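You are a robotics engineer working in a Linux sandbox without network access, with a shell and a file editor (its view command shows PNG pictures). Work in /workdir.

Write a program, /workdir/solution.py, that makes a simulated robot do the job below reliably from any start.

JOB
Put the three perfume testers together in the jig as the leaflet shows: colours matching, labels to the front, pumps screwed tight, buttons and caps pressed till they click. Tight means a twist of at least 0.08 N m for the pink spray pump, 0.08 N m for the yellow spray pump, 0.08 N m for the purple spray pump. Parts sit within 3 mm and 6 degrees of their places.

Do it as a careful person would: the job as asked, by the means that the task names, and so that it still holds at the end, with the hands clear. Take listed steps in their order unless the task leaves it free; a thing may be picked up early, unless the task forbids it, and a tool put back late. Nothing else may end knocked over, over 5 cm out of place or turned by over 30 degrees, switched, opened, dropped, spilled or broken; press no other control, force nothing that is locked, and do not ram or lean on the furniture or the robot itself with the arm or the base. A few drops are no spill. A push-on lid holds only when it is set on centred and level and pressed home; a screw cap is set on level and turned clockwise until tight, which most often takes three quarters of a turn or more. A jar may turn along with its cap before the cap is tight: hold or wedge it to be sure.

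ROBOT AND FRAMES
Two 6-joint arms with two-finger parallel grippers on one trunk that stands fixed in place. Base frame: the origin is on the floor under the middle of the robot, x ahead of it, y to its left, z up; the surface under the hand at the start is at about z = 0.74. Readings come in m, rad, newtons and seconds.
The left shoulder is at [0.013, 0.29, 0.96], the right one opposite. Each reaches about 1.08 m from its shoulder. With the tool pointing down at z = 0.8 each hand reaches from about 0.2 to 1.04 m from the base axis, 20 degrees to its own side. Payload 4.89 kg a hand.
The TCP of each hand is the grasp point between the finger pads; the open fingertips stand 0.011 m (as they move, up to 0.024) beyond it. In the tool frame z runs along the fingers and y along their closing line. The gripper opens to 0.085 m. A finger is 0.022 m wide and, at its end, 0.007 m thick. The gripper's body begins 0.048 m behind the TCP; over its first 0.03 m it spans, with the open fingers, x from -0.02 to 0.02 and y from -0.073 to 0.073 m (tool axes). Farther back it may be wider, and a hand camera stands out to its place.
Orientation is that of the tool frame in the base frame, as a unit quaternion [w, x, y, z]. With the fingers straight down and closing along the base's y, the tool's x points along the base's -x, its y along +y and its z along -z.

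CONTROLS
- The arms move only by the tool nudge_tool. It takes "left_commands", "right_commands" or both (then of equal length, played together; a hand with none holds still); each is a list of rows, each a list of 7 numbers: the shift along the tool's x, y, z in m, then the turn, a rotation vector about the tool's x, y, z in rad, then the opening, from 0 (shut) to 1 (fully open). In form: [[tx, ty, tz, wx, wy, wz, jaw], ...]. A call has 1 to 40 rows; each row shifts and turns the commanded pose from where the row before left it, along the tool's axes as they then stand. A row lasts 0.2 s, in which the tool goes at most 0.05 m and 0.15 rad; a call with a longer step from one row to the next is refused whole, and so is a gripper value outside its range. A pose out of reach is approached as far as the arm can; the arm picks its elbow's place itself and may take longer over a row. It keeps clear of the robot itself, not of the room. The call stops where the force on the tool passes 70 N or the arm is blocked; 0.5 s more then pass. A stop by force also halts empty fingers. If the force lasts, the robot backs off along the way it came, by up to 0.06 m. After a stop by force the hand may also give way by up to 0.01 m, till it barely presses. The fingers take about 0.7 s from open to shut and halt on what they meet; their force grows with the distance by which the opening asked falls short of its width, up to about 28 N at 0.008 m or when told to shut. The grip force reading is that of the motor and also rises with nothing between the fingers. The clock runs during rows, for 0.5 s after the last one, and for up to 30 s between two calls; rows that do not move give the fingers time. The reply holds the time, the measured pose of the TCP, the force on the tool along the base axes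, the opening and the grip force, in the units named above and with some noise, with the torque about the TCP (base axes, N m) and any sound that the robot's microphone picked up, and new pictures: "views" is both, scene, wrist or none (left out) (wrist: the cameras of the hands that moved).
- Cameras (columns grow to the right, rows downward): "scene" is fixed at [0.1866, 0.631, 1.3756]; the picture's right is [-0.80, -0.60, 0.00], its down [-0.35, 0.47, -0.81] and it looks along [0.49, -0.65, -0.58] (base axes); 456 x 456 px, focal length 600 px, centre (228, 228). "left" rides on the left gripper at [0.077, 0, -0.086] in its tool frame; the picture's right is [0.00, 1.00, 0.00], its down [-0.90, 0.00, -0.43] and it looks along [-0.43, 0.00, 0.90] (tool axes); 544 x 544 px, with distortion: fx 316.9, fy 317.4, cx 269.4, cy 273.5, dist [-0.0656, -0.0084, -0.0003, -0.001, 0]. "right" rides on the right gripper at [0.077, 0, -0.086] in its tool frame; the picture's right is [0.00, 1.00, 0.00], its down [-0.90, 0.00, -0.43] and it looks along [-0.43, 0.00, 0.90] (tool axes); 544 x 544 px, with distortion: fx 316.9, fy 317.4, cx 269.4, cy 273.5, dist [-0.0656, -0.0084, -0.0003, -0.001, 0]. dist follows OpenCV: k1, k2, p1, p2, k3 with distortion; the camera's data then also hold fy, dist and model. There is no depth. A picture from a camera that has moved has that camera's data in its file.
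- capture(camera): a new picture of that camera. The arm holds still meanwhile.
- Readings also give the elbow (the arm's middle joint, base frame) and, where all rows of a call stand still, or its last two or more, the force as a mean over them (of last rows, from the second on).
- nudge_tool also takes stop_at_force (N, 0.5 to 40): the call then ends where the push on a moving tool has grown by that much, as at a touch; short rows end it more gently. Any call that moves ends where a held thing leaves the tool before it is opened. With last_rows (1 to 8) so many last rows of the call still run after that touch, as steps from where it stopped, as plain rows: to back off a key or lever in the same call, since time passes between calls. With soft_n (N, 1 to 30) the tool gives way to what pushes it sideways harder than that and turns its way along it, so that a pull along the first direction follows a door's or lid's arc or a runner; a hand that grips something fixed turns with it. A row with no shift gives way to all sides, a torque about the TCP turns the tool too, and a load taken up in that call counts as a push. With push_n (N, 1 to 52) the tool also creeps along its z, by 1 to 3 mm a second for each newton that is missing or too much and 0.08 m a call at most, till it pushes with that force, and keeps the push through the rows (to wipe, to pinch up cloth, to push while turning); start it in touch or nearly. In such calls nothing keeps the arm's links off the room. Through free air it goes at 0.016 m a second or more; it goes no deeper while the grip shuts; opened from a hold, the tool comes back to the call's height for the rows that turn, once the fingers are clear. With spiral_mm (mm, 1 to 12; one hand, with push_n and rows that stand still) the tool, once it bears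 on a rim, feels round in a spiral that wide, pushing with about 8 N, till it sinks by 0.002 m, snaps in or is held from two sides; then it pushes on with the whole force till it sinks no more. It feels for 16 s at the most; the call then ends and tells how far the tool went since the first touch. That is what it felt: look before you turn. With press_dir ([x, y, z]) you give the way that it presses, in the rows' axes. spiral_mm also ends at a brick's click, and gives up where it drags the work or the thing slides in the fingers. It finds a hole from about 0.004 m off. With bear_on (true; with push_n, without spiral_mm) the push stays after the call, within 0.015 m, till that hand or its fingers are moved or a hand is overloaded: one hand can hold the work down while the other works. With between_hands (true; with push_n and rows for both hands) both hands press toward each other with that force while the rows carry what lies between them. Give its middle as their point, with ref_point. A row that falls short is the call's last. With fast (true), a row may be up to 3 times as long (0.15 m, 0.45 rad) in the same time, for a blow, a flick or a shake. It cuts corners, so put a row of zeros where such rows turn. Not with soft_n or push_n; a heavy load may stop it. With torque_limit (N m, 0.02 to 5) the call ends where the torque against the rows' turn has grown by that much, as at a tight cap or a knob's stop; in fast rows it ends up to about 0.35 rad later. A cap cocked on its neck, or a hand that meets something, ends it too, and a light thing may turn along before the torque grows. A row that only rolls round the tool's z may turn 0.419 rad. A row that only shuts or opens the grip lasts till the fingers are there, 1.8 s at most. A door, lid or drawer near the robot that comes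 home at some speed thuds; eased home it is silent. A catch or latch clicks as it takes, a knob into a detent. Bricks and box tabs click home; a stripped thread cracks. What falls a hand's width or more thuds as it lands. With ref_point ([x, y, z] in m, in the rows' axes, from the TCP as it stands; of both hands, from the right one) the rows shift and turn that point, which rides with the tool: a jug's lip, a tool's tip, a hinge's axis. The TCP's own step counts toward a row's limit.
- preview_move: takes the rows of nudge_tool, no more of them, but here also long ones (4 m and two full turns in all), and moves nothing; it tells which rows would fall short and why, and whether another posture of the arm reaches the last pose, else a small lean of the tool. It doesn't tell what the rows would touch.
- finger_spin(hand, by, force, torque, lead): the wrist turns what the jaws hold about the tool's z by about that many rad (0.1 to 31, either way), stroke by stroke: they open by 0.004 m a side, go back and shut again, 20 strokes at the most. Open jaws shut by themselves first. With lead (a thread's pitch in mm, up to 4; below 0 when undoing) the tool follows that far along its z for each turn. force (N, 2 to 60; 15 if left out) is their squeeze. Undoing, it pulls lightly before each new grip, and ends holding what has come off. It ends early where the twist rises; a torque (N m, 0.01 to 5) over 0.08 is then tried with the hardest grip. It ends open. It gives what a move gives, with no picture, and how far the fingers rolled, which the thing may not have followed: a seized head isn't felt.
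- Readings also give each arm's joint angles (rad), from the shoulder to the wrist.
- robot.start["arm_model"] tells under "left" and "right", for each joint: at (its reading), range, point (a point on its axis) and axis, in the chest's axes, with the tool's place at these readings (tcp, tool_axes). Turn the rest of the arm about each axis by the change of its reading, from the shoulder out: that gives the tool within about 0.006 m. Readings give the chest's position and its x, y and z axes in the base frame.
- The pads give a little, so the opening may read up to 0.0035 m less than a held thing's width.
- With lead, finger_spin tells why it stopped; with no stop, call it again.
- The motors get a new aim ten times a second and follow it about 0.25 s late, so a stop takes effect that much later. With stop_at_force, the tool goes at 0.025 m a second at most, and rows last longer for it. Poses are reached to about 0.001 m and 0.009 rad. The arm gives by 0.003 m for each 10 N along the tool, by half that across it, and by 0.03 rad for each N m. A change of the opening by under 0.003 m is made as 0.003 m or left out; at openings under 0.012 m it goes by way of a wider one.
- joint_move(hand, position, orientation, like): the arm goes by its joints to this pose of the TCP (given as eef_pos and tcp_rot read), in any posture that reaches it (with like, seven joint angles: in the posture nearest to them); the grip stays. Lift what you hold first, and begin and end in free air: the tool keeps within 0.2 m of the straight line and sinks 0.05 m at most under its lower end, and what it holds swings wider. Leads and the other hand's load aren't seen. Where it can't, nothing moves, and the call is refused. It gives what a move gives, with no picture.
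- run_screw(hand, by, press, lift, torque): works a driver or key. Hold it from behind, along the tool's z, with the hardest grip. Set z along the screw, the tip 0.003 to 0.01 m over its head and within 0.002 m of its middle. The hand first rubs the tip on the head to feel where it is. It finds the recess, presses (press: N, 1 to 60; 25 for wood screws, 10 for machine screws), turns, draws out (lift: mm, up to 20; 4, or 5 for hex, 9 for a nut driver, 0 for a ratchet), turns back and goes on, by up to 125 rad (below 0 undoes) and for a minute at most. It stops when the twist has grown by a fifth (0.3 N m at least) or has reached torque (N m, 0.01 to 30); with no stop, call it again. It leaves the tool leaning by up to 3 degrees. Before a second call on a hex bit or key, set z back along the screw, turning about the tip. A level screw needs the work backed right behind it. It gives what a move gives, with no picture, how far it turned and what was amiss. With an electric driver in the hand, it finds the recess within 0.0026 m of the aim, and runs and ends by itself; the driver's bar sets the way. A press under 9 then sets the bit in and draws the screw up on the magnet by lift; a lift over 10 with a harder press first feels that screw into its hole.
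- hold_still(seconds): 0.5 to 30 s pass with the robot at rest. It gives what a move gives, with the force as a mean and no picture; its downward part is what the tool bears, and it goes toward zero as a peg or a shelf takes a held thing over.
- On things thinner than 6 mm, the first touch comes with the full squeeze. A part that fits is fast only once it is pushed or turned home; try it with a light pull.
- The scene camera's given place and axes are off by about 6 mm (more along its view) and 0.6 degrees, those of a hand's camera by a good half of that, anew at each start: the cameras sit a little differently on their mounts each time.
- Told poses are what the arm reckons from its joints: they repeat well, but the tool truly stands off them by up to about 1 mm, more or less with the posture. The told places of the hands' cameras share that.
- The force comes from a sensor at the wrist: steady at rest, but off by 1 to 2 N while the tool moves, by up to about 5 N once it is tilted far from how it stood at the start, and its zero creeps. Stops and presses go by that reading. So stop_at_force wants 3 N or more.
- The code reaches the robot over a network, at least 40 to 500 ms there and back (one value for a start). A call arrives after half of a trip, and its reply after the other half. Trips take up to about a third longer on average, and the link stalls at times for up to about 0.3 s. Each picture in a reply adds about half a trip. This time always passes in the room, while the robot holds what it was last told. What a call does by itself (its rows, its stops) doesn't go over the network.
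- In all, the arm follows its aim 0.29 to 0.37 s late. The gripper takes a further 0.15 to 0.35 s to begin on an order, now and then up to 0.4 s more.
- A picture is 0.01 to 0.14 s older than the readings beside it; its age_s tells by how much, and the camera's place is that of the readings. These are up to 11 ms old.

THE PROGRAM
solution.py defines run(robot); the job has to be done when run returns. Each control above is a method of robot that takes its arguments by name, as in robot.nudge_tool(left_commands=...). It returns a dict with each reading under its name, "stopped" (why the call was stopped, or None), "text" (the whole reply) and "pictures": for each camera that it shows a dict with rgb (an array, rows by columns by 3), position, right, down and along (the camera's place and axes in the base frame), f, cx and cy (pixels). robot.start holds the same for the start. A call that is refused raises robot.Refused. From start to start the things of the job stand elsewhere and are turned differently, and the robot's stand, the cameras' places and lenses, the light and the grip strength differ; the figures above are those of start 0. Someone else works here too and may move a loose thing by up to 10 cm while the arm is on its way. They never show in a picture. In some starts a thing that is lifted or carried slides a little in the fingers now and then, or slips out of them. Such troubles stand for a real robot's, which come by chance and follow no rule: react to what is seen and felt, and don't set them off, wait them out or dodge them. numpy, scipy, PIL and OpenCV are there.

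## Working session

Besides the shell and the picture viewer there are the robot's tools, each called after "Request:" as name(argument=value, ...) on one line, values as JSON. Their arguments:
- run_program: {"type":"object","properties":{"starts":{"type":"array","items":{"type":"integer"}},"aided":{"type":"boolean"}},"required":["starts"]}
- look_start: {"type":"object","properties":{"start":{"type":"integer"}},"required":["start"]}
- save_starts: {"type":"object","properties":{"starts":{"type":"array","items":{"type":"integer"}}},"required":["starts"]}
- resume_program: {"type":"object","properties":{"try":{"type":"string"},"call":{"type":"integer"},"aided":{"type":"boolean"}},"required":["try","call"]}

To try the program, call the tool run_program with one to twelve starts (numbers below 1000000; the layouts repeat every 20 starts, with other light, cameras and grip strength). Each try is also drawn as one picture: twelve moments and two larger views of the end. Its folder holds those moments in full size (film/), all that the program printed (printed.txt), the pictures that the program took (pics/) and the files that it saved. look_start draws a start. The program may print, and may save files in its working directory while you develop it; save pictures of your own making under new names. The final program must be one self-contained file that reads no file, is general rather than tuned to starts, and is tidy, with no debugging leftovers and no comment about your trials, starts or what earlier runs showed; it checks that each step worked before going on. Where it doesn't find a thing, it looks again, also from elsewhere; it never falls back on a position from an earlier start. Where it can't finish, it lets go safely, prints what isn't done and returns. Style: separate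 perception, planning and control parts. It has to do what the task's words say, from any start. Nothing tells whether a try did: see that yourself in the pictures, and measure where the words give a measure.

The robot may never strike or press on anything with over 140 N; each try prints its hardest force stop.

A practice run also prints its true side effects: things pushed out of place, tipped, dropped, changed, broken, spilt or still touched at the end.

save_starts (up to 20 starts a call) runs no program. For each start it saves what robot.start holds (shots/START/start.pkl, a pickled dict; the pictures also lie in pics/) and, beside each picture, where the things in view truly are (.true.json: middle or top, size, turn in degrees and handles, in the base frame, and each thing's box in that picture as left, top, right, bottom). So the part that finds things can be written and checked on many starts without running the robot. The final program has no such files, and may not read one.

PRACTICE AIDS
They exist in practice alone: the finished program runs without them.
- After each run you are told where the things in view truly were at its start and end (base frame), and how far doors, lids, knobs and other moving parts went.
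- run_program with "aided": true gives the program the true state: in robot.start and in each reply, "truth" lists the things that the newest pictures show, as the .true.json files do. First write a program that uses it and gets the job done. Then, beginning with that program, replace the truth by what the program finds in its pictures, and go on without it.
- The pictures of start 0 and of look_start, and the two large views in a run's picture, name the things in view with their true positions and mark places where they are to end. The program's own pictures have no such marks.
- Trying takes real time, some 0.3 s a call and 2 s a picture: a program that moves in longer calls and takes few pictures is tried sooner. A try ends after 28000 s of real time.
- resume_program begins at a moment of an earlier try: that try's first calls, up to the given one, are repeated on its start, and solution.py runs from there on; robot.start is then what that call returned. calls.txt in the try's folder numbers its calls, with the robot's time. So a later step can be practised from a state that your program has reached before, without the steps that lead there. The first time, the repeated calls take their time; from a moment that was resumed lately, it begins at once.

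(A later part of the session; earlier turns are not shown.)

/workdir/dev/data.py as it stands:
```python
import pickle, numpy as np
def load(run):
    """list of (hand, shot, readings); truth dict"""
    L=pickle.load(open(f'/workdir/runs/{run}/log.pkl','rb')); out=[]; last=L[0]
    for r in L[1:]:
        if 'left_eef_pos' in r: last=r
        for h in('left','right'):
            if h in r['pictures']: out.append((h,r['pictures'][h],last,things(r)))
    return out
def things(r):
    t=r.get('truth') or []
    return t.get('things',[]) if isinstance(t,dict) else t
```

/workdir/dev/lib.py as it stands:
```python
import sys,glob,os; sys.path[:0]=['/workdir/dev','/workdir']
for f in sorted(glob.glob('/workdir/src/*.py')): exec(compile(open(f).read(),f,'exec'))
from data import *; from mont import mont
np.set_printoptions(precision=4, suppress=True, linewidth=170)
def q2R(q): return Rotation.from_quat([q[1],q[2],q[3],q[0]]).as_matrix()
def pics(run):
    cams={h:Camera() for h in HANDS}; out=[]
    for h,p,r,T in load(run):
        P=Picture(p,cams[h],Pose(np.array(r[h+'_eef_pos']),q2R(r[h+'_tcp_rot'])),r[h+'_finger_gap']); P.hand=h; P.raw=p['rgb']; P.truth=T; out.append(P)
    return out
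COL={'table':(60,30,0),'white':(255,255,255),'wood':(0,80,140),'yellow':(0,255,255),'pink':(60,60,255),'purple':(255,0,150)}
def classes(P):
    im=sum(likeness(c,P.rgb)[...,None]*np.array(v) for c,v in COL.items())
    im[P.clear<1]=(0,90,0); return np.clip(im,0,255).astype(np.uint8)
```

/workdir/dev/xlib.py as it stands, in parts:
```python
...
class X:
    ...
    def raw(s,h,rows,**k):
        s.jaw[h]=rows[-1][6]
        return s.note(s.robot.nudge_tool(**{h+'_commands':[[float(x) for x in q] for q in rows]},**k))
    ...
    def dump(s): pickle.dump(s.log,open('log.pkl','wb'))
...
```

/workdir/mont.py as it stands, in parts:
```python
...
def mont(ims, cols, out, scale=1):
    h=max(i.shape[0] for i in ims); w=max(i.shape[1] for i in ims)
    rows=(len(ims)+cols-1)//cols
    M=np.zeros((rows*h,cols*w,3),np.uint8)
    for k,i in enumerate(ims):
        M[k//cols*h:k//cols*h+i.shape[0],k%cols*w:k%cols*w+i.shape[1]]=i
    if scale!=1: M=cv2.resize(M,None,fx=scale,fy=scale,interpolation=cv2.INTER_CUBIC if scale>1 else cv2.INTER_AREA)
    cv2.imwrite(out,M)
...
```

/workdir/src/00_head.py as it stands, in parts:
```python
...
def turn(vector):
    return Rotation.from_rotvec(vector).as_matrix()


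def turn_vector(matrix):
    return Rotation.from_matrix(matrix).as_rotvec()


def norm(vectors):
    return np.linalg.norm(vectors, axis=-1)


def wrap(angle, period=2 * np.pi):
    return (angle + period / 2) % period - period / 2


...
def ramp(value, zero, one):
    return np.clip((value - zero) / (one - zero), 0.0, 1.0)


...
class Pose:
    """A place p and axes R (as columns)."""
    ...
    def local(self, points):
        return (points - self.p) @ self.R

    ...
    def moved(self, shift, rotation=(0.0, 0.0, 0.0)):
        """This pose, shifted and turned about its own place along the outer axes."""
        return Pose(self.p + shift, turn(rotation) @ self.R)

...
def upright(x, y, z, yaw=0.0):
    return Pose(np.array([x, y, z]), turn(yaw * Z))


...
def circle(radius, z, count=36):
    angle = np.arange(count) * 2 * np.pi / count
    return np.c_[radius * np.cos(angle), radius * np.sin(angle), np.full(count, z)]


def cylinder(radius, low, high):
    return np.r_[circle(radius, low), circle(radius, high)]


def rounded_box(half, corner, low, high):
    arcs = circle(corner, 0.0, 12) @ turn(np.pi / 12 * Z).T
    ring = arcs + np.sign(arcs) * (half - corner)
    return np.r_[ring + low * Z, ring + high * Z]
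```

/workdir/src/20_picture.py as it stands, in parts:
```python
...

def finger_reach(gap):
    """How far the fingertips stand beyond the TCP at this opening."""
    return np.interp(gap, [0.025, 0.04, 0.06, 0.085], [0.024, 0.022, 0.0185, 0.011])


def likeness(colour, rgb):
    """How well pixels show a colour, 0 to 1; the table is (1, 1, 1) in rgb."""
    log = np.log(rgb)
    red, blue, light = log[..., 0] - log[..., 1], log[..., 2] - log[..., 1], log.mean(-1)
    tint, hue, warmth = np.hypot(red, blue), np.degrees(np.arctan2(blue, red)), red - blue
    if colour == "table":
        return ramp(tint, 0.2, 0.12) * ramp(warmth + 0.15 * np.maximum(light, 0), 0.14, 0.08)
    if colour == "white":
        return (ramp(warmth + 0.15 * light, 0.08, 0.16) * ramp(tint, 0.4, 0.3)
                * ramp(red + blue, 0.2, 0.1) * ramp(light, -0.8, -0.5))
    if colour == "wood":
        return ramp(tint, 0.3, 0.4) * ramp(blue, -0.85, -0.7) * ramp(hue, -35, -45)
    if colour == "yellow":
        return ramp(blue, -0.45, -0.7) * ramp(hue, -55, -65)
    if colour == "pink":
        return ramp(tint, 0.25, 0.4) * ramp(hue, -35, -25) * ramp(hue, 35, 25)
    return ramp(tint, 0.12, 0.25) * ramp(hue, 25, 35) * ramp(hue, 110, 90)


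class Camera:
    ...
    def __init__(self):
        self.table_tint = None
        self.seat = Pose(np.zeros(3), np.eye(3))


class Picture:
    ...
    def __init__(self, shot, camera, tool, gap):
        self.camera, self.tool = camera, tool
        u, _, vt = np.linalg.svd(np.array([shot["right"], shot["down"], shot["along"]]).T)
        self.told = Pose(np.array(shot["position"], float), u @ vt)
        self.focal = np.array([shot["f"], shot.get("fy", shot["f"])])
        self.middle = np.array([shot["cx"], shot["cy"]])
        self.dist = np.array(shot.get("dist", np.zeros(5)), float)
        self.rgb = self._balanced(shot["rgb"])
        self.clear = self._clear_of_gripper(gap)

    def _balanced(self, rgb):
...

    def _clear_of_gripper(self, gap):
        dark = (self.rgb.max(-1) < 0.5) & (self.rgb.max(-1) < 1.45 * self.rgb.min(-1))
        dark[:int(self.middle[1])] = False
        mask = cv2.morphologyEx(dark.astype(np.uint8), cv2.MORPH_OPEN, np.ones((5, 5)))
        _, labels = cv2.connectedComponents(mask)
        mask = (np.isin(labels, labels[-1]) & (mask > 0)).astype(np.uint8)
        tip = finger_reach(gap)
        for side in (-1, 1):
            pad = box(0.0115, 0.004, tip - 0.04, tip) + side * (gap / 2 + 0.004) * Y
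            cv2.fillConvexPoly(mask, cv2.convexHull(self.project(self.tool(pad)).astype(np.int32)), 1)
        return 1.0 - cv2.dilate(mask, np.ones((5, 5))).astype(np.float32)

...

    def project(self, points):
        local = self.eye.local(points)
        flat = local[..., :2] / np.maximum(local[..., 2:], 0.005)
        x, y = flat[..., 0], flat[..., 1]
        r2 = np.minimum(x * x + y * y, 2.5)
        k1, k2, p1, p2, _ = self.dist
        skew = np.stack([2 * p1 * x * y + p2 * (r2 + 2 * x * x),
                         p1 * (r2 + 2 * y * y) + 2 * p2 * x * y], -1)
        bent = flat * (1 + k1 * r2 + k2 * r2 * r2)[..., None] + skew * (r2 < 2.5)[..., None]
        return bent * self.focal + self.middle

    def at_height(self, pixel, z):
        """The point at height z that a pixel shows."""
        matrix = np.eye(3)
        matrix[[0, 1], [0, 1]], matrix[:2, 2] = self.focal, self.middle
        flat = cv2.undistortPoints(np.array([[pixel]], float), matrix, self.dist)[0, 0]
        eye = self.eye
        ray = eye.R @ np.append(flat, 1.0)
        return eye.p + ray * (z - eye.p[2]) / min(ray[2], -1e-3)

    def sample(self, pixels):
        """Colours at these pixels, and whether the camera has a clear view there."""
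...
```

View /workdir/v/m.png

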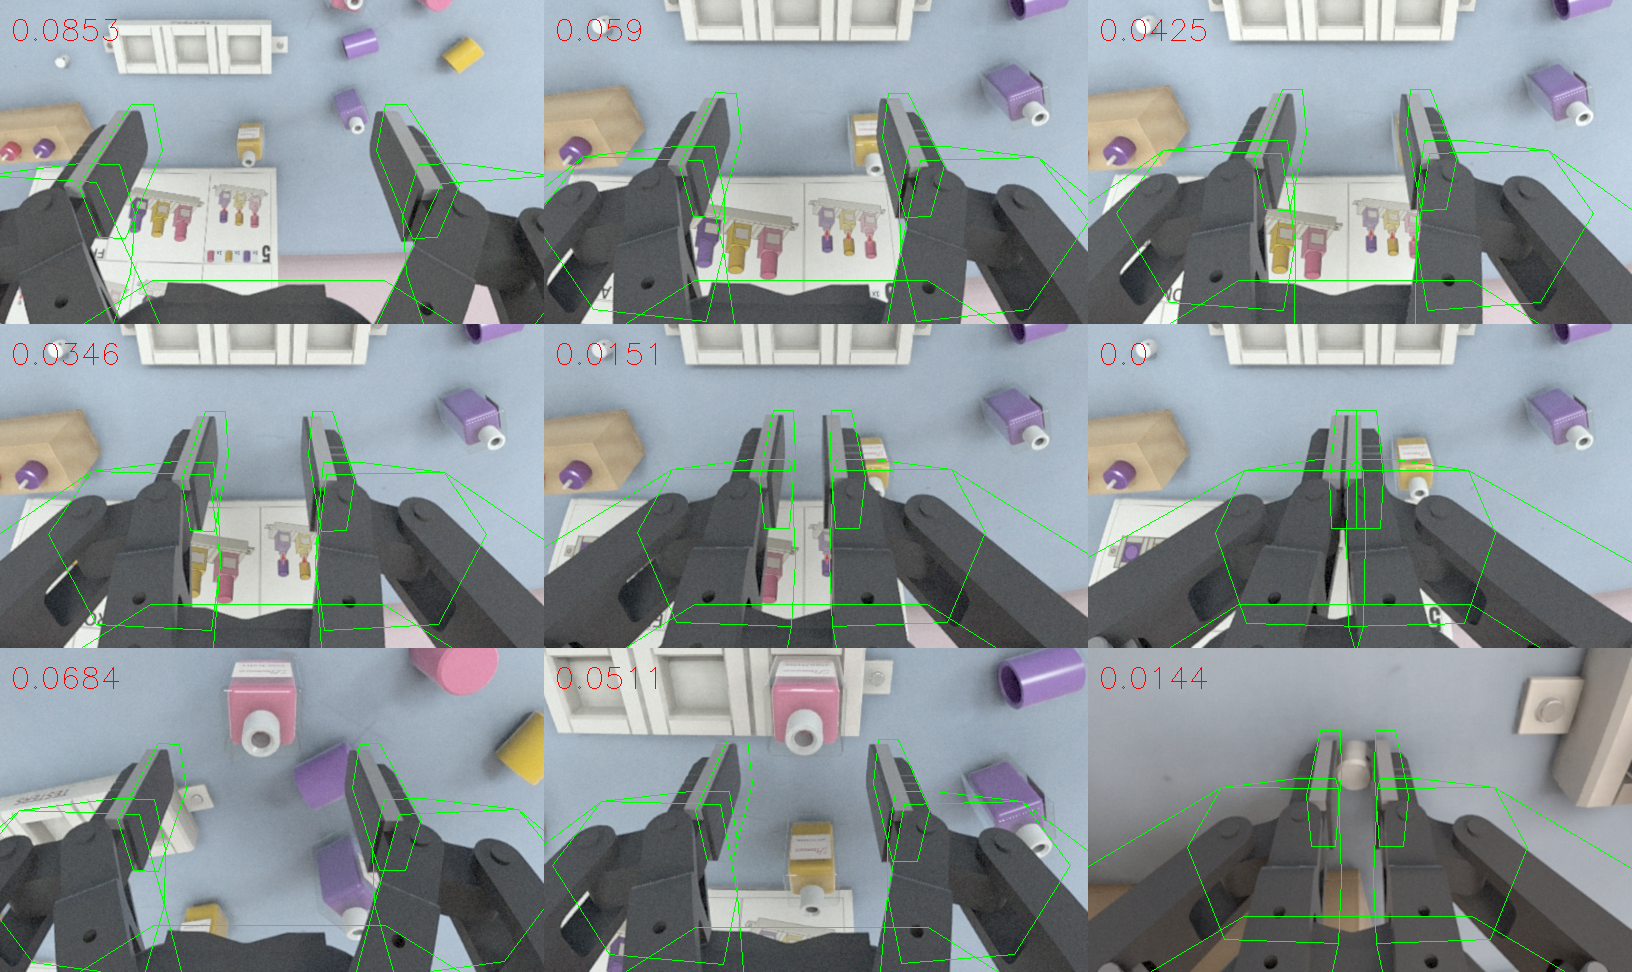

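```bash
cd /workdir; python3 - <<'E'
s=open('src/20_picture.py').read()
a=s.index('def finger_reach'); b=s.index('def likeness')
s=s[:a]+s[b:]
a=s.index('    def _clear_of_gripper'); b=s.index('    def project')
s=s[:a]+'''    def refresh(self):
        """Takes on the camera's seat as it is now known, and masks the gripper."""
        self.eye = self.told @ self.camera.seat
        mask = np.zeros(self.rgb.shape[:2], np.uint8)
        for hull in gripper_hulls(self.gap):
            corners = self.project(self.tool(hull)).astype(np.int32)
            cv2.fillConvexPoly(mask, cv2.convexHull(corners), 1)
        margin = np.ones((3, 3) if self.camera.calibrated else (21, 21))
        self.clear = 1.0 - cv2.dilate(mask, margin).astype(np.float32)

'''+s[b:]
s=s.replace("        self.clear = self._clear_of_gripper(gap)\n","        self.refresh()\n").replace("self.camera, self.tool = camera, tool","self.camera, self.tool, self.gap = camera, tool, gap")
s=s.replace("        self.seat = Pose(np.zeros(3), np.eye(3))\n","        self.seat = Pose(np.zeros(3), np.eye(3))\n        self.calibrated = False\n")
s=s.replace("""        eye = self.eye
        ray = eye.R @ np.append(flat, 1.0)
        return eye.p + ray * (z - eye.p[2]) / min(ray[2], -1e-3)""","""        ray = self.eye.R @ np.append(flat, 1.0)
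        return self.eye.p + ray * (z - self.eye.p[2]) / min(ray[2], -1e-3)""")
open('src/20_picture.py','w').write(s)
E
cat > src/10_things.py <<'E'
# ---------------------------------------------------------------------------
# The things of the job, and the gripper
# ---------------------------------------------------------------------------

TABLE = 0.74
COLOURS = ("pink", "yellow", "purple")  # the leaflet's order, from the robot's left


@dataclass(frozen=True, eq=False)
class Piece:
    """A convex piece of one colour, whose outline can be looked for."""
    vertices: np.ndarray
    colour: str = "own"
    veiled_by: str = None  # a colour that may cover a part of it
    edges_above: float = -1.0  # the outline is blurred by shade below this height


# The jig, the pump block and the leaflet have their x axis pointing away from the robot.
JIG_SIZE = (0.0346, 0.1041, 0.023)  # half depth, half length, height
JIG_TAB = 0.018
POCKET_PITCH, POCKET_FLOOR = 0.07, 0.008
JIG = (Piece(box(*JIG_SIZE[:2], 0.0, JIG_SIZE[2]), "white", edges_above=JIG_SIZE[2] - 1e-4),)

BLOCK_SIZE = (0.03, 0.087, 0.062)
BLOCK = (Piece(box(*BLOCK_SIZE[:2], 0.0, BLOCK_SIZE[2]), "wood"),)

LEAFLET_SIZE = (0.0965, 0.21, 0.265)
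LEAFLET = (Piece(np.array([[x * LEAFLET_SIZE[0], y * LEAFLET_SIZE[1], z * LEAFLET_SIZE[2]]
                           for x, z in ((-1, 0), (0, 1)) for y in (-1, 1)]), "white"),)

BOTTLE_PIECES=(Piece(rounded_box(0.016, 0.003, 0.005, 0.052), veiled_by="white"), Piece(cylinder(0.0095,0.056,0.074),"white"))
PUMP_PIECES=(Piece(cylinder(0.0125,0,0.016)), Piece(cylinder(0.002,0.016,0.026),"white"))
BUTTON_PIECES=(Piece(cylinder(0.0075,0,0.014),"white"),)
CAP_PIECES=(Piece(cylinder(0.0165,0,0.041)),)


def finger_reach(gap):
    """How far the fingertips stand beyond the TCP at this opening."""
    return np.interp(gap, [0.025, 0.04, 0.06, 0.085], [0.024, 0.022, 0.0185, 0.011])


def gripper_hulls(gap):
    """Convex hulls in the tool frame that cover the gripper as its camera sees it."""
    tip = finger_reach(gap)
    hulls = [np.r_[box(0.02, 0.02, -0.07, -0.055), box(0.03, 0.04, -0.09, -0.08)]]
    for side in (-Y, Y):
        face = side * gap / 2
        knuckle = box(0.019, 0.016, tip - 0.064, tip - 0.044) + face + side * 0.016
        hulls += [box(0.011, 0.004, tip - 0.038, tip) + face + side * 0.004,
                  np.r_[box(0.009, 0.006, tip - 0.03, tip - 0.008) + face + side * 0.007, knuckle],
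                  np.r_[box(0.02, 0.03, -0.09, -0.07) + side * 0.043, knuckle]]
    return hulls


E
cat > src/22_fit.py <<'E'
@dataclass
class Edges:
    """Points on a piece's outline, and how far outward the picture shows an edge."""
    picture: Picture
    points: np.ndarray
    normals: np.ndarray
    offsets: np.ndarray
    seen: np.ndarray
    found: np.ndarray

    def rates(self, shifts, rotations, pivot):
        """Pixels that the found points go outward for one unit of each motion."""
        points = self.points[self.found, None]
        steps = shifts + np.cross(rotations, points - pivot)
        flow = self.picture.project(points + 0.01 * steps) - self.picture.project(points)
        return 100 * (flow * self.normals[self.found, None]).sum(-1)


def outline(picture, vertices):
    """Evenly spread points on the outline of a convex body, with outward normals."""
    pixels = picture.project(vertices)
    first = cv2.convexHull(pixels.astype(np.float32), returnPoints=False)[:, 0]
    second = np.roll(first, -1)
    sides = pixels[second] - pixels[first]
    lengths = norm(sides) + 1e-9
    ends = np.cumsum(lengths)
    count = int(np.clip(ends[-1] / 3, 16, 160))
    along = (np.arange(count) + 0.5) * ends[-1] / count
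    i = np.searchsorted(ends, along)
    share = ((ends[i] - along) / lengths[i])[:, None]
    points = vertices[first[i]] * share + vertices[second[i]] * (1 - share)
    return points, np.c_[sides[i, 1], -sides[i, 0]] / lengths[i, None]


def find_edges(picture, piece, colour, pose, reach):
    """Looks across a piece's outline, up to reach pixels, for where its colour ends."""
    points, normals = outline(picture, pose(piece.vertices))
    across = np.arange(-reach - 3.0, reach + 3.1, 0.5)
    rgb, clear = picture.sample(picture.project(points)[:, None] + normals[:, None] * across[:, None])

    def beside(values, first):
        count = len(across) - 12
        return sum(values[:, first + k:first + k + count] for k in range(3)) / 3

    own = likeness(colour if piece.colour == "own" else piece.colour, rgb)
    step = beside(own, 0) - beside(own, 10)
    usable = beside(clear * 1.0, 0) + beside(clear * 1.0, 10) > 1.9
    if piece.veiled_by:
        usable &= beside(likeness(piece.veiled_by, rgb) * (rgb.mean(-1) > 1.05), 10) < 0.5
    hue = rgb - 0.7 * rgb.mean(-1, keepdims=True)
    slope = norm(hue[:, 4:] - hue[:, :-4])
    nearness = np.exp(-0.5 * (across[6:-6] / reach) ** 2)
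    best = (usable * ramp(step, 0.1, 0.5) * slope[:, 4:-4] * nearness).argmax(1)
    rows = np.arange(len(points))
    around = slope[rows[:, None], best[:, None] + 4 + np.arange(-2, 3)]
    around = np.maximum(around - 0.7 * around.max(1, keepdims=True), 0.0) + 1e-9
    offsets = across[best + 6] + around @ np.arange(-1.0, 1.1, 0.5) / around.sum(1)
    seen = usable[:, usable.shape[1] // 2] & (pose.local(points)[:, 2] > piece.edges_above)
    found = seen & usable[rows, best] & (step[rows, best] > 0.3)
    return Edges(picture, points, normals, offsets, seen, found)


def robust_step(rates, offsets, so_far, reach):
    """The motion that brings outlines onto edges, held back by a unit prior."""
    step = np.zeros(len(so_far))
    for scale in np.maximum(reach * np.array([1.0, 0.5, 0.3, 0.2]), 0.5):
        weighted = rates.T / (1 + ((offsets - rates @ step) / scale) ** 2)
        step = np.linalg.solve(weighted @ rates + np.eye(len(step)), weighted @ offsets - so_far)
    return step


def motions(shifts=(), rotations=()):
    """The ways a thing may move in a fit, each as large as is to be expected."""
    none = np.zeros(3)
    return (np.array([*shifts, *[none for _ in rotations]]),
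            np.array([*[none for _ in shifts], *rotations]))


ON_TABLE = motions([0.01 * X, 0.01 * Y], [0.3 * Z])


def fit(pictures, pieces, colour, pose, freedom=ON_TABLE, reaches=(8, 5, 3, 2), pivot=None):
    """Moves a pose until the pieces' outlines lie on the edges in the pictures."""
    shifts, rotations = freedom
    pivot = pose.p if pivot is None else pivot
    start, amounts = pose, np.zeros(len(shifts))
    for reach in reaches:
        edges = [find_edges(picture, piece, colour, pose, reach)
                 for picture in pictures for piece in pieces]
        rates = np.concatenate([e.rates(shifts, rotations, pivot + amounts @ shifts) for e in edges])
        amounts = amounts + robust_step(
            rates, np.concatenate([e.offsets[e.found] for e in edges]), amounts, reach)
        rotation = turn(amounts @ rotations)
        pose = Pose(pivot + rotation @ (start.p - pivot) + amounts @ shifts, rotation @ start.R)
    return pose


def agreement(picture, pieces, colour, pose, within=1.5):
    """The share of the outlines that is in view, and the share of that with an edge."""
    edges = [find_edges(picture, piece, colour, pose, 3) for piece in pieces]
    seen = sum(e.seen.sum() for e in edges)
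    met = sum((e.found & (abs(e.offsets) < within)).sum() for e in edges)
    return seen / sum(len(e.seen) for e in edges), met / max(seen, 1)


def calibrate(camera, pictures, jig):
    """Finds a camera's true seat, and the jig, from pictures at several wrist rolls."""
    seat_shifts, seat_rotations = motions(0.003 * np.eye(3), 0.005 * np.eye(3))
    jig_shifts, jig_rotations = ON_TABLE
    start, amounts = jig, np.zeros(9)
    for reach in (14, 8, 4, 2, 2):
        rates, offsets = [], []
        for picture in pictures:
            edges, eye = find_edges(picture, JIG[0], None, jig, reach), picture.eye
            rates.append(np.c_[edges.rates(jig_shifts, jig_rotations, jig.p),
                               -edges.rates(seat_shifts @ eye.R.T, seat_rotations @ eye.R.T, eye.p)])
            offsets.append(edges.offsets[edges.found])
        amounts = amounts + robust_step(np.concatenate(rates), np.concatenate(offsets), amounts, reach)
        jig = start.moved(amounts[:3] @ jig_shifts, amounts[:3] @ jig_rotations)
        camera.seat = Pose(amounts[3:] @ seat_shifts, turn(amounts[3:] @ seat_rotations))
        for picture in pictures:
            picture.refresh()
    return jig


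def find_rectangle(pictures, colour, size, height):
    """The likeliest pose of a box of one colour that has bare table around it."""
    cell, corner = 0.005, np.array([0.3, -0.65])
    xy = np.stack(np.meshgrid(np.arange(200), np.arange(260), indexing="ij"), -1) * cell + corner
    own, views, bare = np.zeros((3, 200, 260), np.float32)
    for picture in pictures:
        rgb, clear = picture.sample(picture.project(np.dstack([xy, np.full(own.shape, TABLE + height)])))
        own += clear * likeness(colour, rgb)
        views += clear
        bare = np.maximum(bare, clear * likeness("table", rgb))
    own = own / np.maximum(views, 1) - bare
    span = int(np.hypot(*size[:2]) / cell) + 5
    offsets = np.stack(np.mgrid[-span:span + 1, -span:span + 1], -1) * cell
    best = (-np.inf, None)
    for yaw in np.radians(np.arange(-88, 90, 4)):
        outside = (abs(offsets @ turn(yaw * Z)[:2, :2]) - size[:2]).max(-1)
        inner, ring = outside < 0, (outside > 0) & (outside < 0.02)
        score = (cv2.filter2D(own, -1, inner / inner.sum(), borderType=cv2.BORDER_CONSTANT)
                 + cv2.filter2D(bare, -1, ring / ring.sum(), borderType=cv2.BORDER_CONSTANT))
        if score.max() > best[0]:
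            best = (score.max(), upright(*xy.reshape(-1, 2)[score.argmax()], TABLE, yaw))
    return best


E
cat > dev/t_fix.py <<'E'
exec(open('dev/lib.py').read())
import time
def draw(P,items):
    im=P.raw[...,::-1].copy()
    for pieces,col,pose in items:
        for pc in pieces:
            e=find_edges(P,pc,col,pose,3)
            for u,s,f,o in zip(P.project(e.points),e.seen,e.found,e.offsets):
                if s: cv2.circle(im,tuple(int(round(x)) for x in u),1,(0,255,0) if f and abs(o)<1.5 else (0,0,255),-1)
    return im
if __name__=='__main__':
  ims=[]
  for s in range(1,11):
    P=pics(f'009_start{s}'); S=[p for p in P if p.tool.p[2]>1]
    T={t['name']:t for p in P for t in p.truth}
    t0=time.time(); o=[]; it=[]
    for name,pcs,col,size,h in(('jig',JIG,'white',JIG_SIZE,0.02),('pump block',BLOCK,'wood',BLOCK_SIZE,0.04),('leaflet',LEAFLET,'white',LEAFLET_SIZE,0.0)):
        sc,pose=find_rectangle(S,col,size,h); p2=fit(S,pcs,col,pose,reaches=(14,8,5,3))
        ag=np.array([agreement(p,pcs,col,p2,3) for p in S]); t=T.get(name); it.append((pcs,col,p2))
        o.append(f"{name} {sc:.2f} d{(p2.p-pose.p)[:2]*1000} ag {ag[:,0]@ag[:,1]/ag[:,0].sum():.2f} "+(f"err {((p2.p[:2]-t['centre'][:2])*1000).round(0)} {wrap(np.degrees(p2.yaw)-t['yaw']-90,180):.1f}" if t else f'{p2.p[:2]} {np.degrees(p2.yaw):.0f}'))
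    print(s,f'{time.time()-t0:.1f}s',*o,sep='\n   ')
    ims+= [draw(S[3],it),draw(S[5],it)]
  mont(ims[:12],4,'v/m.png',0.8)
E
python3 dev/t_fix.py
```

```text
1
   1.0s
   jig 1.81 d[0.5907 2.4277] ag 0.96 [ 0.7006 -0.0476] 0
   pump block 1.48 d[6.714  1.2363] ag 0.96 err [1. 2.] 0.2
   leaflet 1.44 d[1.6115 2.709 ] ag 0.84 err [4. 3.] -0.1
2
   1.0s
   jig 1.84 d[3.5377 2.8969] ag 0.80 [0.6535 0.0029] -0
   pump block 1.51 d[11.0838 -3.5455] ag 0.94 err [1. 1.] -0.0
   leaflet 1.43 d[ 1.8141 -2.3752] ag 0.77 err [ 5. -3.] -0.6
3
   1.0s
   jig 1.79 d[0.3952 0.1735] ag 0.87 [0.6004 0.1002] -1
   pump block 1.49 d[-0.6855 -4.1174] ag 0.99 err [ 1. -2.] 0.6
   leaflet 1.50 d[-0.3517 -0.1651] ag 0.72 err [ 3. -3.] 0.3
4
   1.0s
   jig 1.87 d[-1.0004  2.1895] ag 0.76 [0.749  0.0022] -2
   pump block 1.55 d[18.1388 -0.0124] ag 0.83 err [-3. -1.] -0.1
   leaflet 1.46 d[1.0657 4.8122] ag 0.86 err [4. 9.] -0.3
5
   1.0s
   jig 1.92 d[0.4532 2.8077] ag 0.79 [0.6955 0.0478] 0
   pump block 1.46 d[ 4.9513 -1.64  ] ag 0.91 err [-3. -2.] -0.6
   leaflet 1.37 d[-0.1371 -0.0881] ag 0.76 err [-6. -2.] 0.5
6
   1.0s
   jig 1.81 d[-4.3265  5.6484] ag 0.87 [ 0.6007 -0.0994] 0
   pump block 1.51 d[3.5749 0.0278] ag 0.98 err [ 1. -1.] 0.4
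   leaflet 1.54 d[1.3172 4.5625] ag 0.75 err [ 4. -1.] -0.1
7
   1.0s
   jig 1.85 d[-1.9387  4.4356] ag 0.81 [0.5981 0.0494] -0
   pump block 1.50 d[ 5.9094 -2.1594] ag 0.85 err [-3.  2.] -0.7
   leaflet 1.52 d[ 3.2918 -1.4428] ag 0.71 err [ 0. -1.] -0.6
8
   1.0s
   jig 1.83 d[1.0897 0.3837] ag 0.88 [0.5961 0.0504] 0
   pump block 1.52 d[0.5009 2.4767] ag 0.96 err [-2.  1.] -0.1
   leaflet 1.50 d[1.1703 0.5313] ag 0.79 err [-2.  1.] -0.4
9
   1.0s
   jig 1.92 d[ 1.5363 -2.096 ] ag 0.70 [ 0.6465 -0.1021] -1
   pump block 1.51 d[ 3.4459 -3.5369] ag 0.83 err [-7. -1.] -0.3
   leaflet 1.42 d[ 1.3136 -0.2302] ag 0.81 err [ 0. -1.] -1.4
10
   1.0s
   jig 1.71 d[0.0488 2.1338] ag 0.98 [ 0.75   -0.0479] -0
   pump block 1.53 d[18.4327  0.9054] ag 0.94 err [0. 1.] 0.1
   leaflet 1.40 d[2.8126 1.4253] ag 0.80 err [5. 4.] 0.0
```

View /workdir/v/m.png

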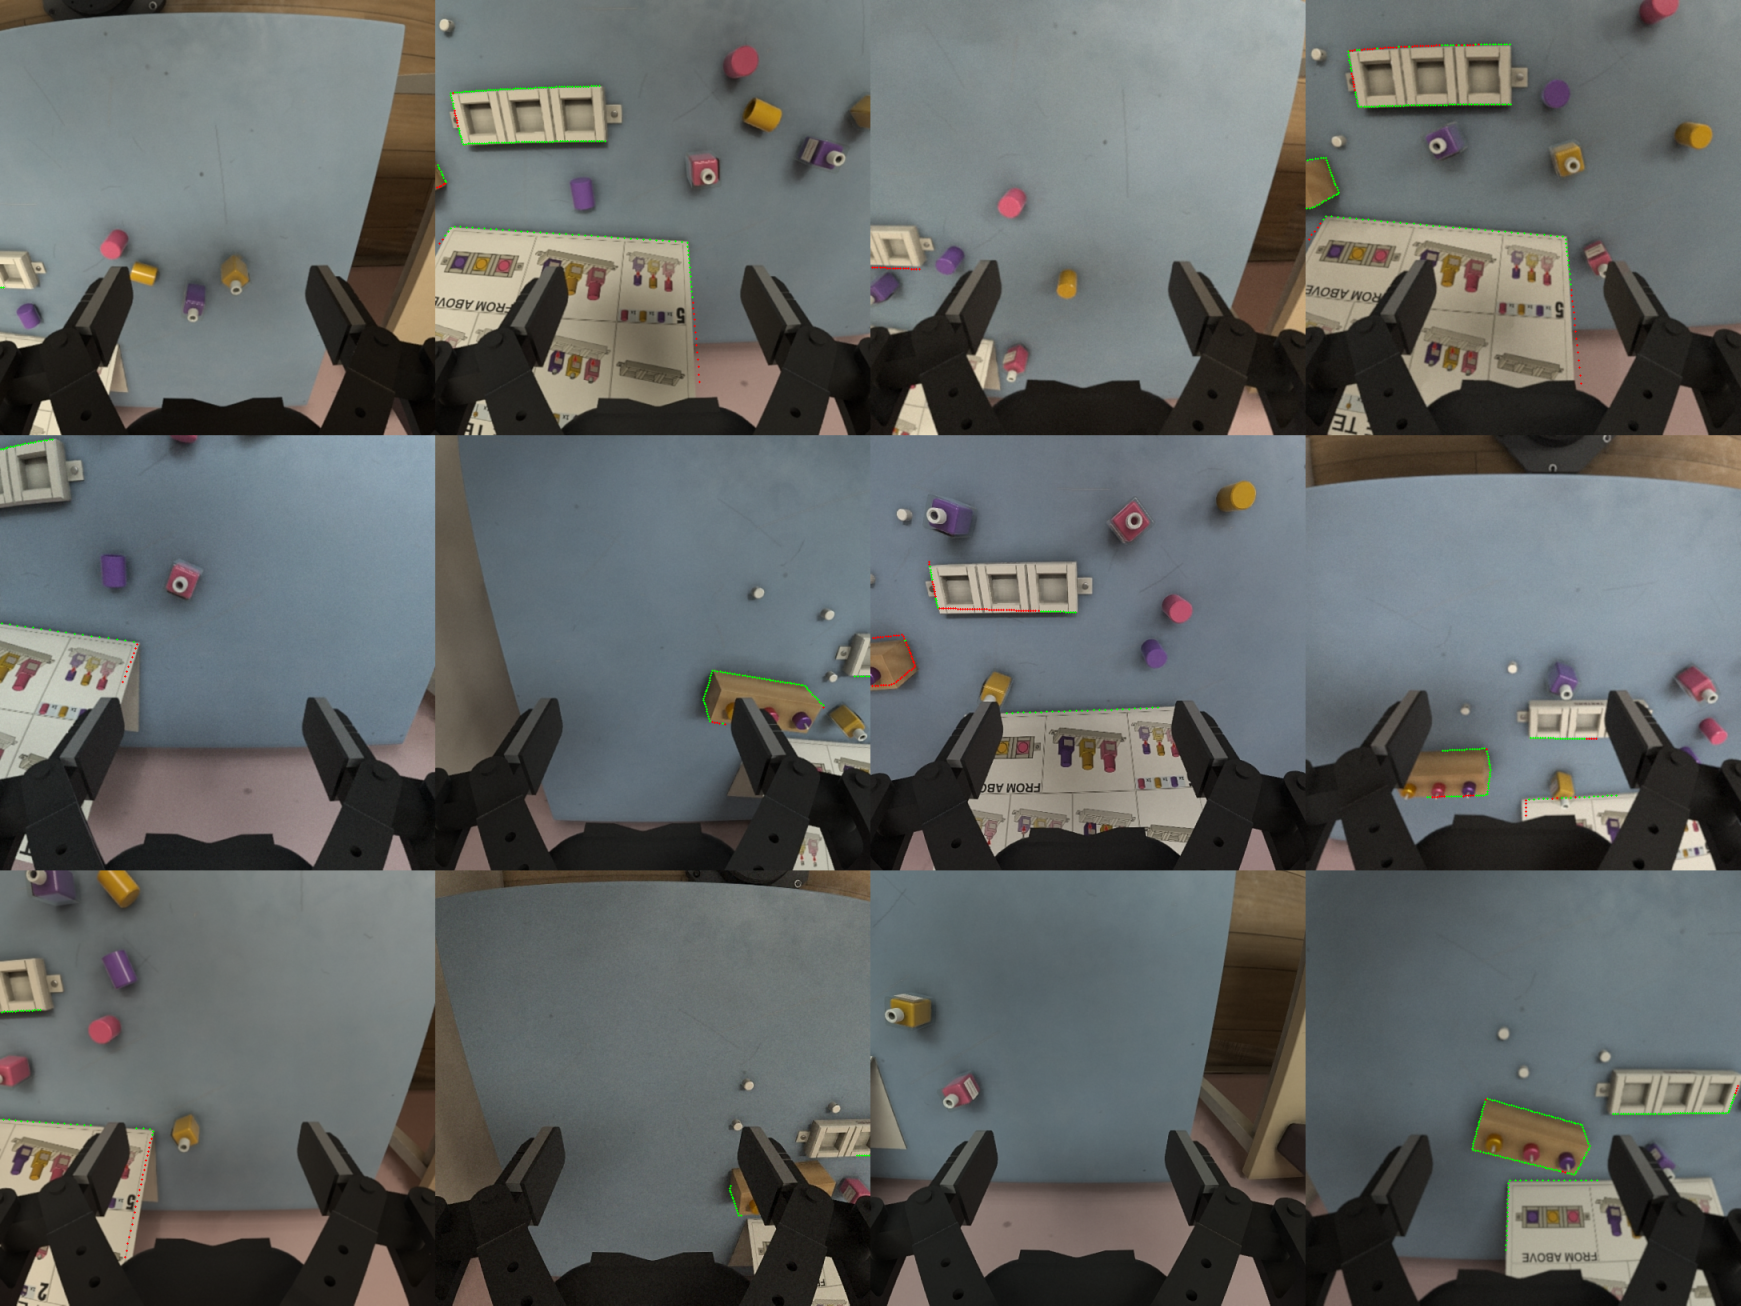

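```bash
cd /workdir; cat > dev/t_cal.py <<'E'
exec(open('dev/t_fix.py').read().split("if __name__")[0])
seats={}
for run in('004_start0','004_start20'):
    P=pics(run)
    for h in HANDS:
        V=[p for p in P if p.hand==h][:17]
        if run=='004_start0' and h=='left': print([(p.tool.p.round(2).tolist(),round(wrap(p.tool.yaw-np.pi),1)) for p in V])
        for sub in (V,V[0:7:2],V[1:7:2]):
            cam=V[0].camera; cam.seat=Pose(np.zeros(3),np.eye(3)); [p.refresh() for p in V]
            j=calibrate(cam,sub,upright(0.653,0.003,TABLE,0.02))
            ag=np.array([agreement(p,JIG,None,j,0.6) for p in sub])
            print(run,h,len(sub),j.p*1000,round(j.yaw*1000,1),cam.seat.p*1000,turn_vector(cam.seat.R)*1000,ag[:,1].mean().round(2))
            if sub is V: seats[run,h]=(cam.seat.p,cam.seat.R)
        print('   old',pickle.load(open(f'v/cal_{run}_{h}.pkl','rb'))*1000)
pickle.dump(seats,open('v/seats.pkl','wb'))
E
python3 dev/t_cal.py
```

```text
[([0.55, 0.1, 1.05], np.float64(0.0)), ([0.64, 0.01, 0.98], np.float64(0.0)), ([0.65, 0.01, 0.88], np.float64(0.0)), ([0.64, 0.01, 0.88], np.float64(0.8)), ([0.64, 0.01, 0.88], np.float64(1.6)), ([0.64, 0.01, 0.88], np.float64(2.3)), ([0.64, 0.01, 0.88], np.float64(1.2)), ([0.64, 0.01, 0.88], np.float64(-0.0)), ([0.64, 0.01, 0.88], np.float64(-0.8)), ([0.64, 0.01, 0.88], np.float64(-1.6)), ([0.64, 0.01, 0.88], np.float64(-2.3)), ([0.64, 0.01, 0.88], np.float64(-1.2)), ([0.64, 0.01, 0.82], np.float64(-0.0)), ([0.65, 0.01, 0.86], np.float64(0.0)), ([0.64, 0.01, 0.86], np.float64(0.0)), ([0.6, 0.01, 0.86], np.float64(0.0)), ([0.64, 0.08, 0.82], np.float64(0.0))]
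004_start0 left 17 [649.4218   0.2095 740.    ] 0.8 [4.6036 0.2495 2.7125] [-0.4791 -3.5221 -1.0103] 0.75
004_start0 left 4 [649.4694   0.0755 740.    ] 2.5 [4.5068 0.0368 2.4983] [-1.1028 -3.5214 -1.871 ] 0.87
004_start0 left 3 [649.8326   0.4835 740.    ] -0.2 [2.6613 0.2679 2.3125] [-1.6267  2.7353  0.6501] 0.85
   old [649.4324   0.1473  -0.127    4.7758   0.1017   3.3085   0.1406  -4.4193  -0.1947  34.6343 104.1603  22.3483]
004_start0 right 17 [649.7575   0.1099 740.    ] -0.8 [ 1.2527 -1.0987 -0.6487] [0.4882 1.8093 9.5967] 0.83
004_start0 right 4 [649.695   -0.0888 740.    ] -0.5 [ 1.4156 -1.1964 -0.6624] [0.2759 0.7832 9.6183] 0.87
004_start0 right 3 [649.9823   0.4707 740.    ] 7.5 [ 0.88   -0.9651 -0.952 ] [0.4628 4.284  1.8061] 0.84
   old [649.8071   0.0491  -0.457    1.3645  -0.834   -0.9463   0.9795   1.2677   9.2493  34.5754 104.1394  23.415 ]
004_start20 left 17 [650.1314   0.9919 740.    ] 0.0 [-3.2363 -0.8645 -0.2057] [-0.6951  3.8359  0.804 ] 0.76
004_start20 left 4 [650.139    0.8944 740.    ] 4.6 [-3.1842 -0.4104 -0.1728] [ 1.2432  3.5161 -3.7225] 0.86
004_start20 left 3 [650.2148   1.1782 740.    ] -0.6 [-2.4752 -0.6997 -0.2899] [-0.2658  1.5657  1.1672] 0.85
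   old [650.1957   0.9698   0.6131  -2.9985  -0.9696   0.2534  -0.5073   2.9481   0.4435  34.6467 104.0543  22.6521]
004_start20 right 17 [649.3615   0.6068 740.    ] -3.1 [-0.1817 -0.2018 -2.5532] [-4.681  -2.3152  5.0545] 0.77
004_start20 right 4 [649.3901   0.6021 740.    ] -4.0 [-0.0604  0.569  -2.6603] [-2.0093 -3.317   6.2002] 0.88
004_start20 right 3 [649.5611   0.905  740.    ] 1.1 [-1.5514 -0.2071 -2.5231] [-5.4026  3.0321  1.7795] 0.84
   old [649.4283   0.6068  -2.3171  -0.1289  -0.2048  -3.5158  -6.4723  -2.448    4.1412  34.4311 104.0503  24.3261]
```

```bash
cd /workdir; cat > dev/t_dims.py <<'E'
exec(open('dev/t_fix.py').read().split("if __name__")[0])
from scipy.optimize import least_squares
seats=pickle.load(open('v/seats.pkl','rb'))
def cal(P,run='004_start0'):
    for p in P:
        p.camera.seat=Pose(*seats[run,p.hand]); p.camera.calibrated=True; p.refresh()
    return P
def tpose(t):
    c=np.array(t['centre']); return upright(c[0],c[1],t['foot_top_z'][0],np.radians(t['yaw']-90))
def dimsfit(groups,build,d0,sig):
    # groups: list of (pictures, colour, pose)
    x=np.r_[d0,np.zeros(3*len(groups))]; n=len(d0)
    def poses(x): return [g[2].moved([x[n+3*i],x[n+3*i+1],0],x[n+3*i+2]*Z) for i,g in enumerate(groups)]
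    for reach in(6,4,3,2,2):
        M=[]
        for i,((V,col,_),po) in enumerate(zip(groups,poses(x))):
            for v in V:
                for k,pc in enumerate(build(x[:n])):
                    e=find_edges(v,pc,col,po,reach); f=e.found
                    if f.any(): M.append((i,v,k,e.normals[f],(v.project(e.points[f])*e.normals[f]).sum(1)+e.offsets[f]))
        def res(x):
            po=poses(x); pcs=build(x[:n])
            return np.concatenate([(N@v.project(po[i](pcs[k].vertices)).T).max(1)-h for i,v,k,N,h in M]+[(x[:n]-d0)/sig,x[n:]*10])
        r=least_squares(res,x,loss='cauchy',f_scale=0.6,x_scale=0.01); x=r.x
    print('dims',x[:n]*1000,'pose',(x[n:]*1000).round(1),'med',np.median(abs(r.fun)).round(2))
    return build(x[:n]),poses(x)
def crop(P,pieces,col,pose,S=60,z=3):
    c=P.project(pose(pieces[0].vertices.mean(0))); im=cv2.getRectSubPix(P.raw,(2*S+1,2*S+1),(float(c[0]),float(c[1])))[...,::-1]
    im=cv2.resize(im,None,fx=z,fy=z,interpolation=cv2.INTER_CUBIC)
    for pc in pieces:
        e=find_edges(P,pc,col,pose,3)
        for u,s,f,o in zip(P.project(e.points),e.seen,e.found,e.offsets):
            cv2.circle(im,tuple(int(round(x)) for x in (u-c+S+.5)*z-.5),1,(0,255,0) if f and abs(o)<1.5 else (0,0,255) if s else (255,0,0),-1)
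    return im
if __name__=='__main__':
    P=cal(pics('003_start0')); P=[p for p in P if p.truth]
    T={(t['name'],round(t['centre'][0],2)):t for p in P[::-1] for t in p.truth}
    print(list(T))
    cols={'rose':'pink','mimosa':'yellow','violet':'purple','spray':'white'}
    ims=[]
    for key,pcs,build,d0 in(
      ('bottle',BOTTLE_PIECES,lambda d:(Piece(rounded_box(d[0],d[1],d[2],d[3]),veiled_by='white'),Piece(cylinder(d[4],d[5],d[6]),'white')),[.016,.003,.005,.052,.0095,.056,.074]),
      ('spray pump',PUMP_PIECES,lambda d:(Piece(cylinder(d[0],d[1],d[2])),Piece(cylinder(d[3],d[2],d[4]),'white')),[.0125,0,.016,.002,.026]),
      ('button',BUTTON_PIECES,lambda d:(Piece(cylinder(d[0],d[1],d[2]),'white'),),[.0075,0,.014]),
      ('cap',CAP_PIECES,lambda d:(Piece(cylinder(d[0],d[1],d[2])),),[.0165,0,.041])):
        G=[]
        for (n,_),t in T.items():
            if key not in n or t['tilt']: continue
            col=cols.get(n.split()[0],n.split()[0]); po=tpose(t)
            if 'pump' in n: po=po.moved(0.05*Z)
            V=[p for p in P if norm(p.eye.p-po.p)<0.33 and min(agreement(p,pcs,col,po,3))>0.6]
            if V: G.append((V,col,po)); print(n,len(V),end='; ')
        pcs,poses=dimsfit(G,build,np.array(d0),0.003)
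        c=[(norm(v.eye.p-po.p),i,j) for i,((V,col,_),po) in enumerate(zip(G,poses)) for j,v in enumerate(V)]
        ims+=[crop(G[i][0][j],pcs,G[i][1],poses[i]) for _,i,j in sorted(c)[:5]]
    mont(ims,5,'v/m.png')
E
python3 dev/t_dims.py
```

```text
[('rose tester bottle', 0.57), ('mimosa tester bottle', 0.79), ('violet tester bottle', 0.74), ('pink spray pump', 0.79), ('spray button', 0.54), ('pink tester cap', 0.57), ('yellow spray pump', 0.8), ('spray button', 0.67), ('yellow tester cap', 0.66), ('purple spray pump', 0.78), ('spray button', 0.51), ('purple tester cap', 0.64), ('pump block', 0.79), ('leaflet', 0.98)]
rose tester bottle 5; violet tester bottle 2; dims [16.6545  3.8707  8.0212 50.7258  8.44   59.7884 73.9458] pose [ 0.2  0.1  3.6  1.3 -0.4 -1.1] med 0.25
pink spray pump 5; yellow spray pump 3; purple spray pump 3; dims [12.1293  0.4416 15.5564  1.9068 25.7827] pose [  1.   -0.4 -82.4   0.6   0.3  -0.    0.6   0.1  -0.7] med 0.19
spray button 5; spray button 5; spray button 1; dims [ 7.3766  0.2076 13.2354] pose [  0.6  -0.    0.8   0.6  -0.  -49.7   0.6  -0.3 -10.1] med 0.29
pink tester cap 7; dims [16.4891  0.049  39.5654] pose [0.4 0.  2.5] med 0.2
```

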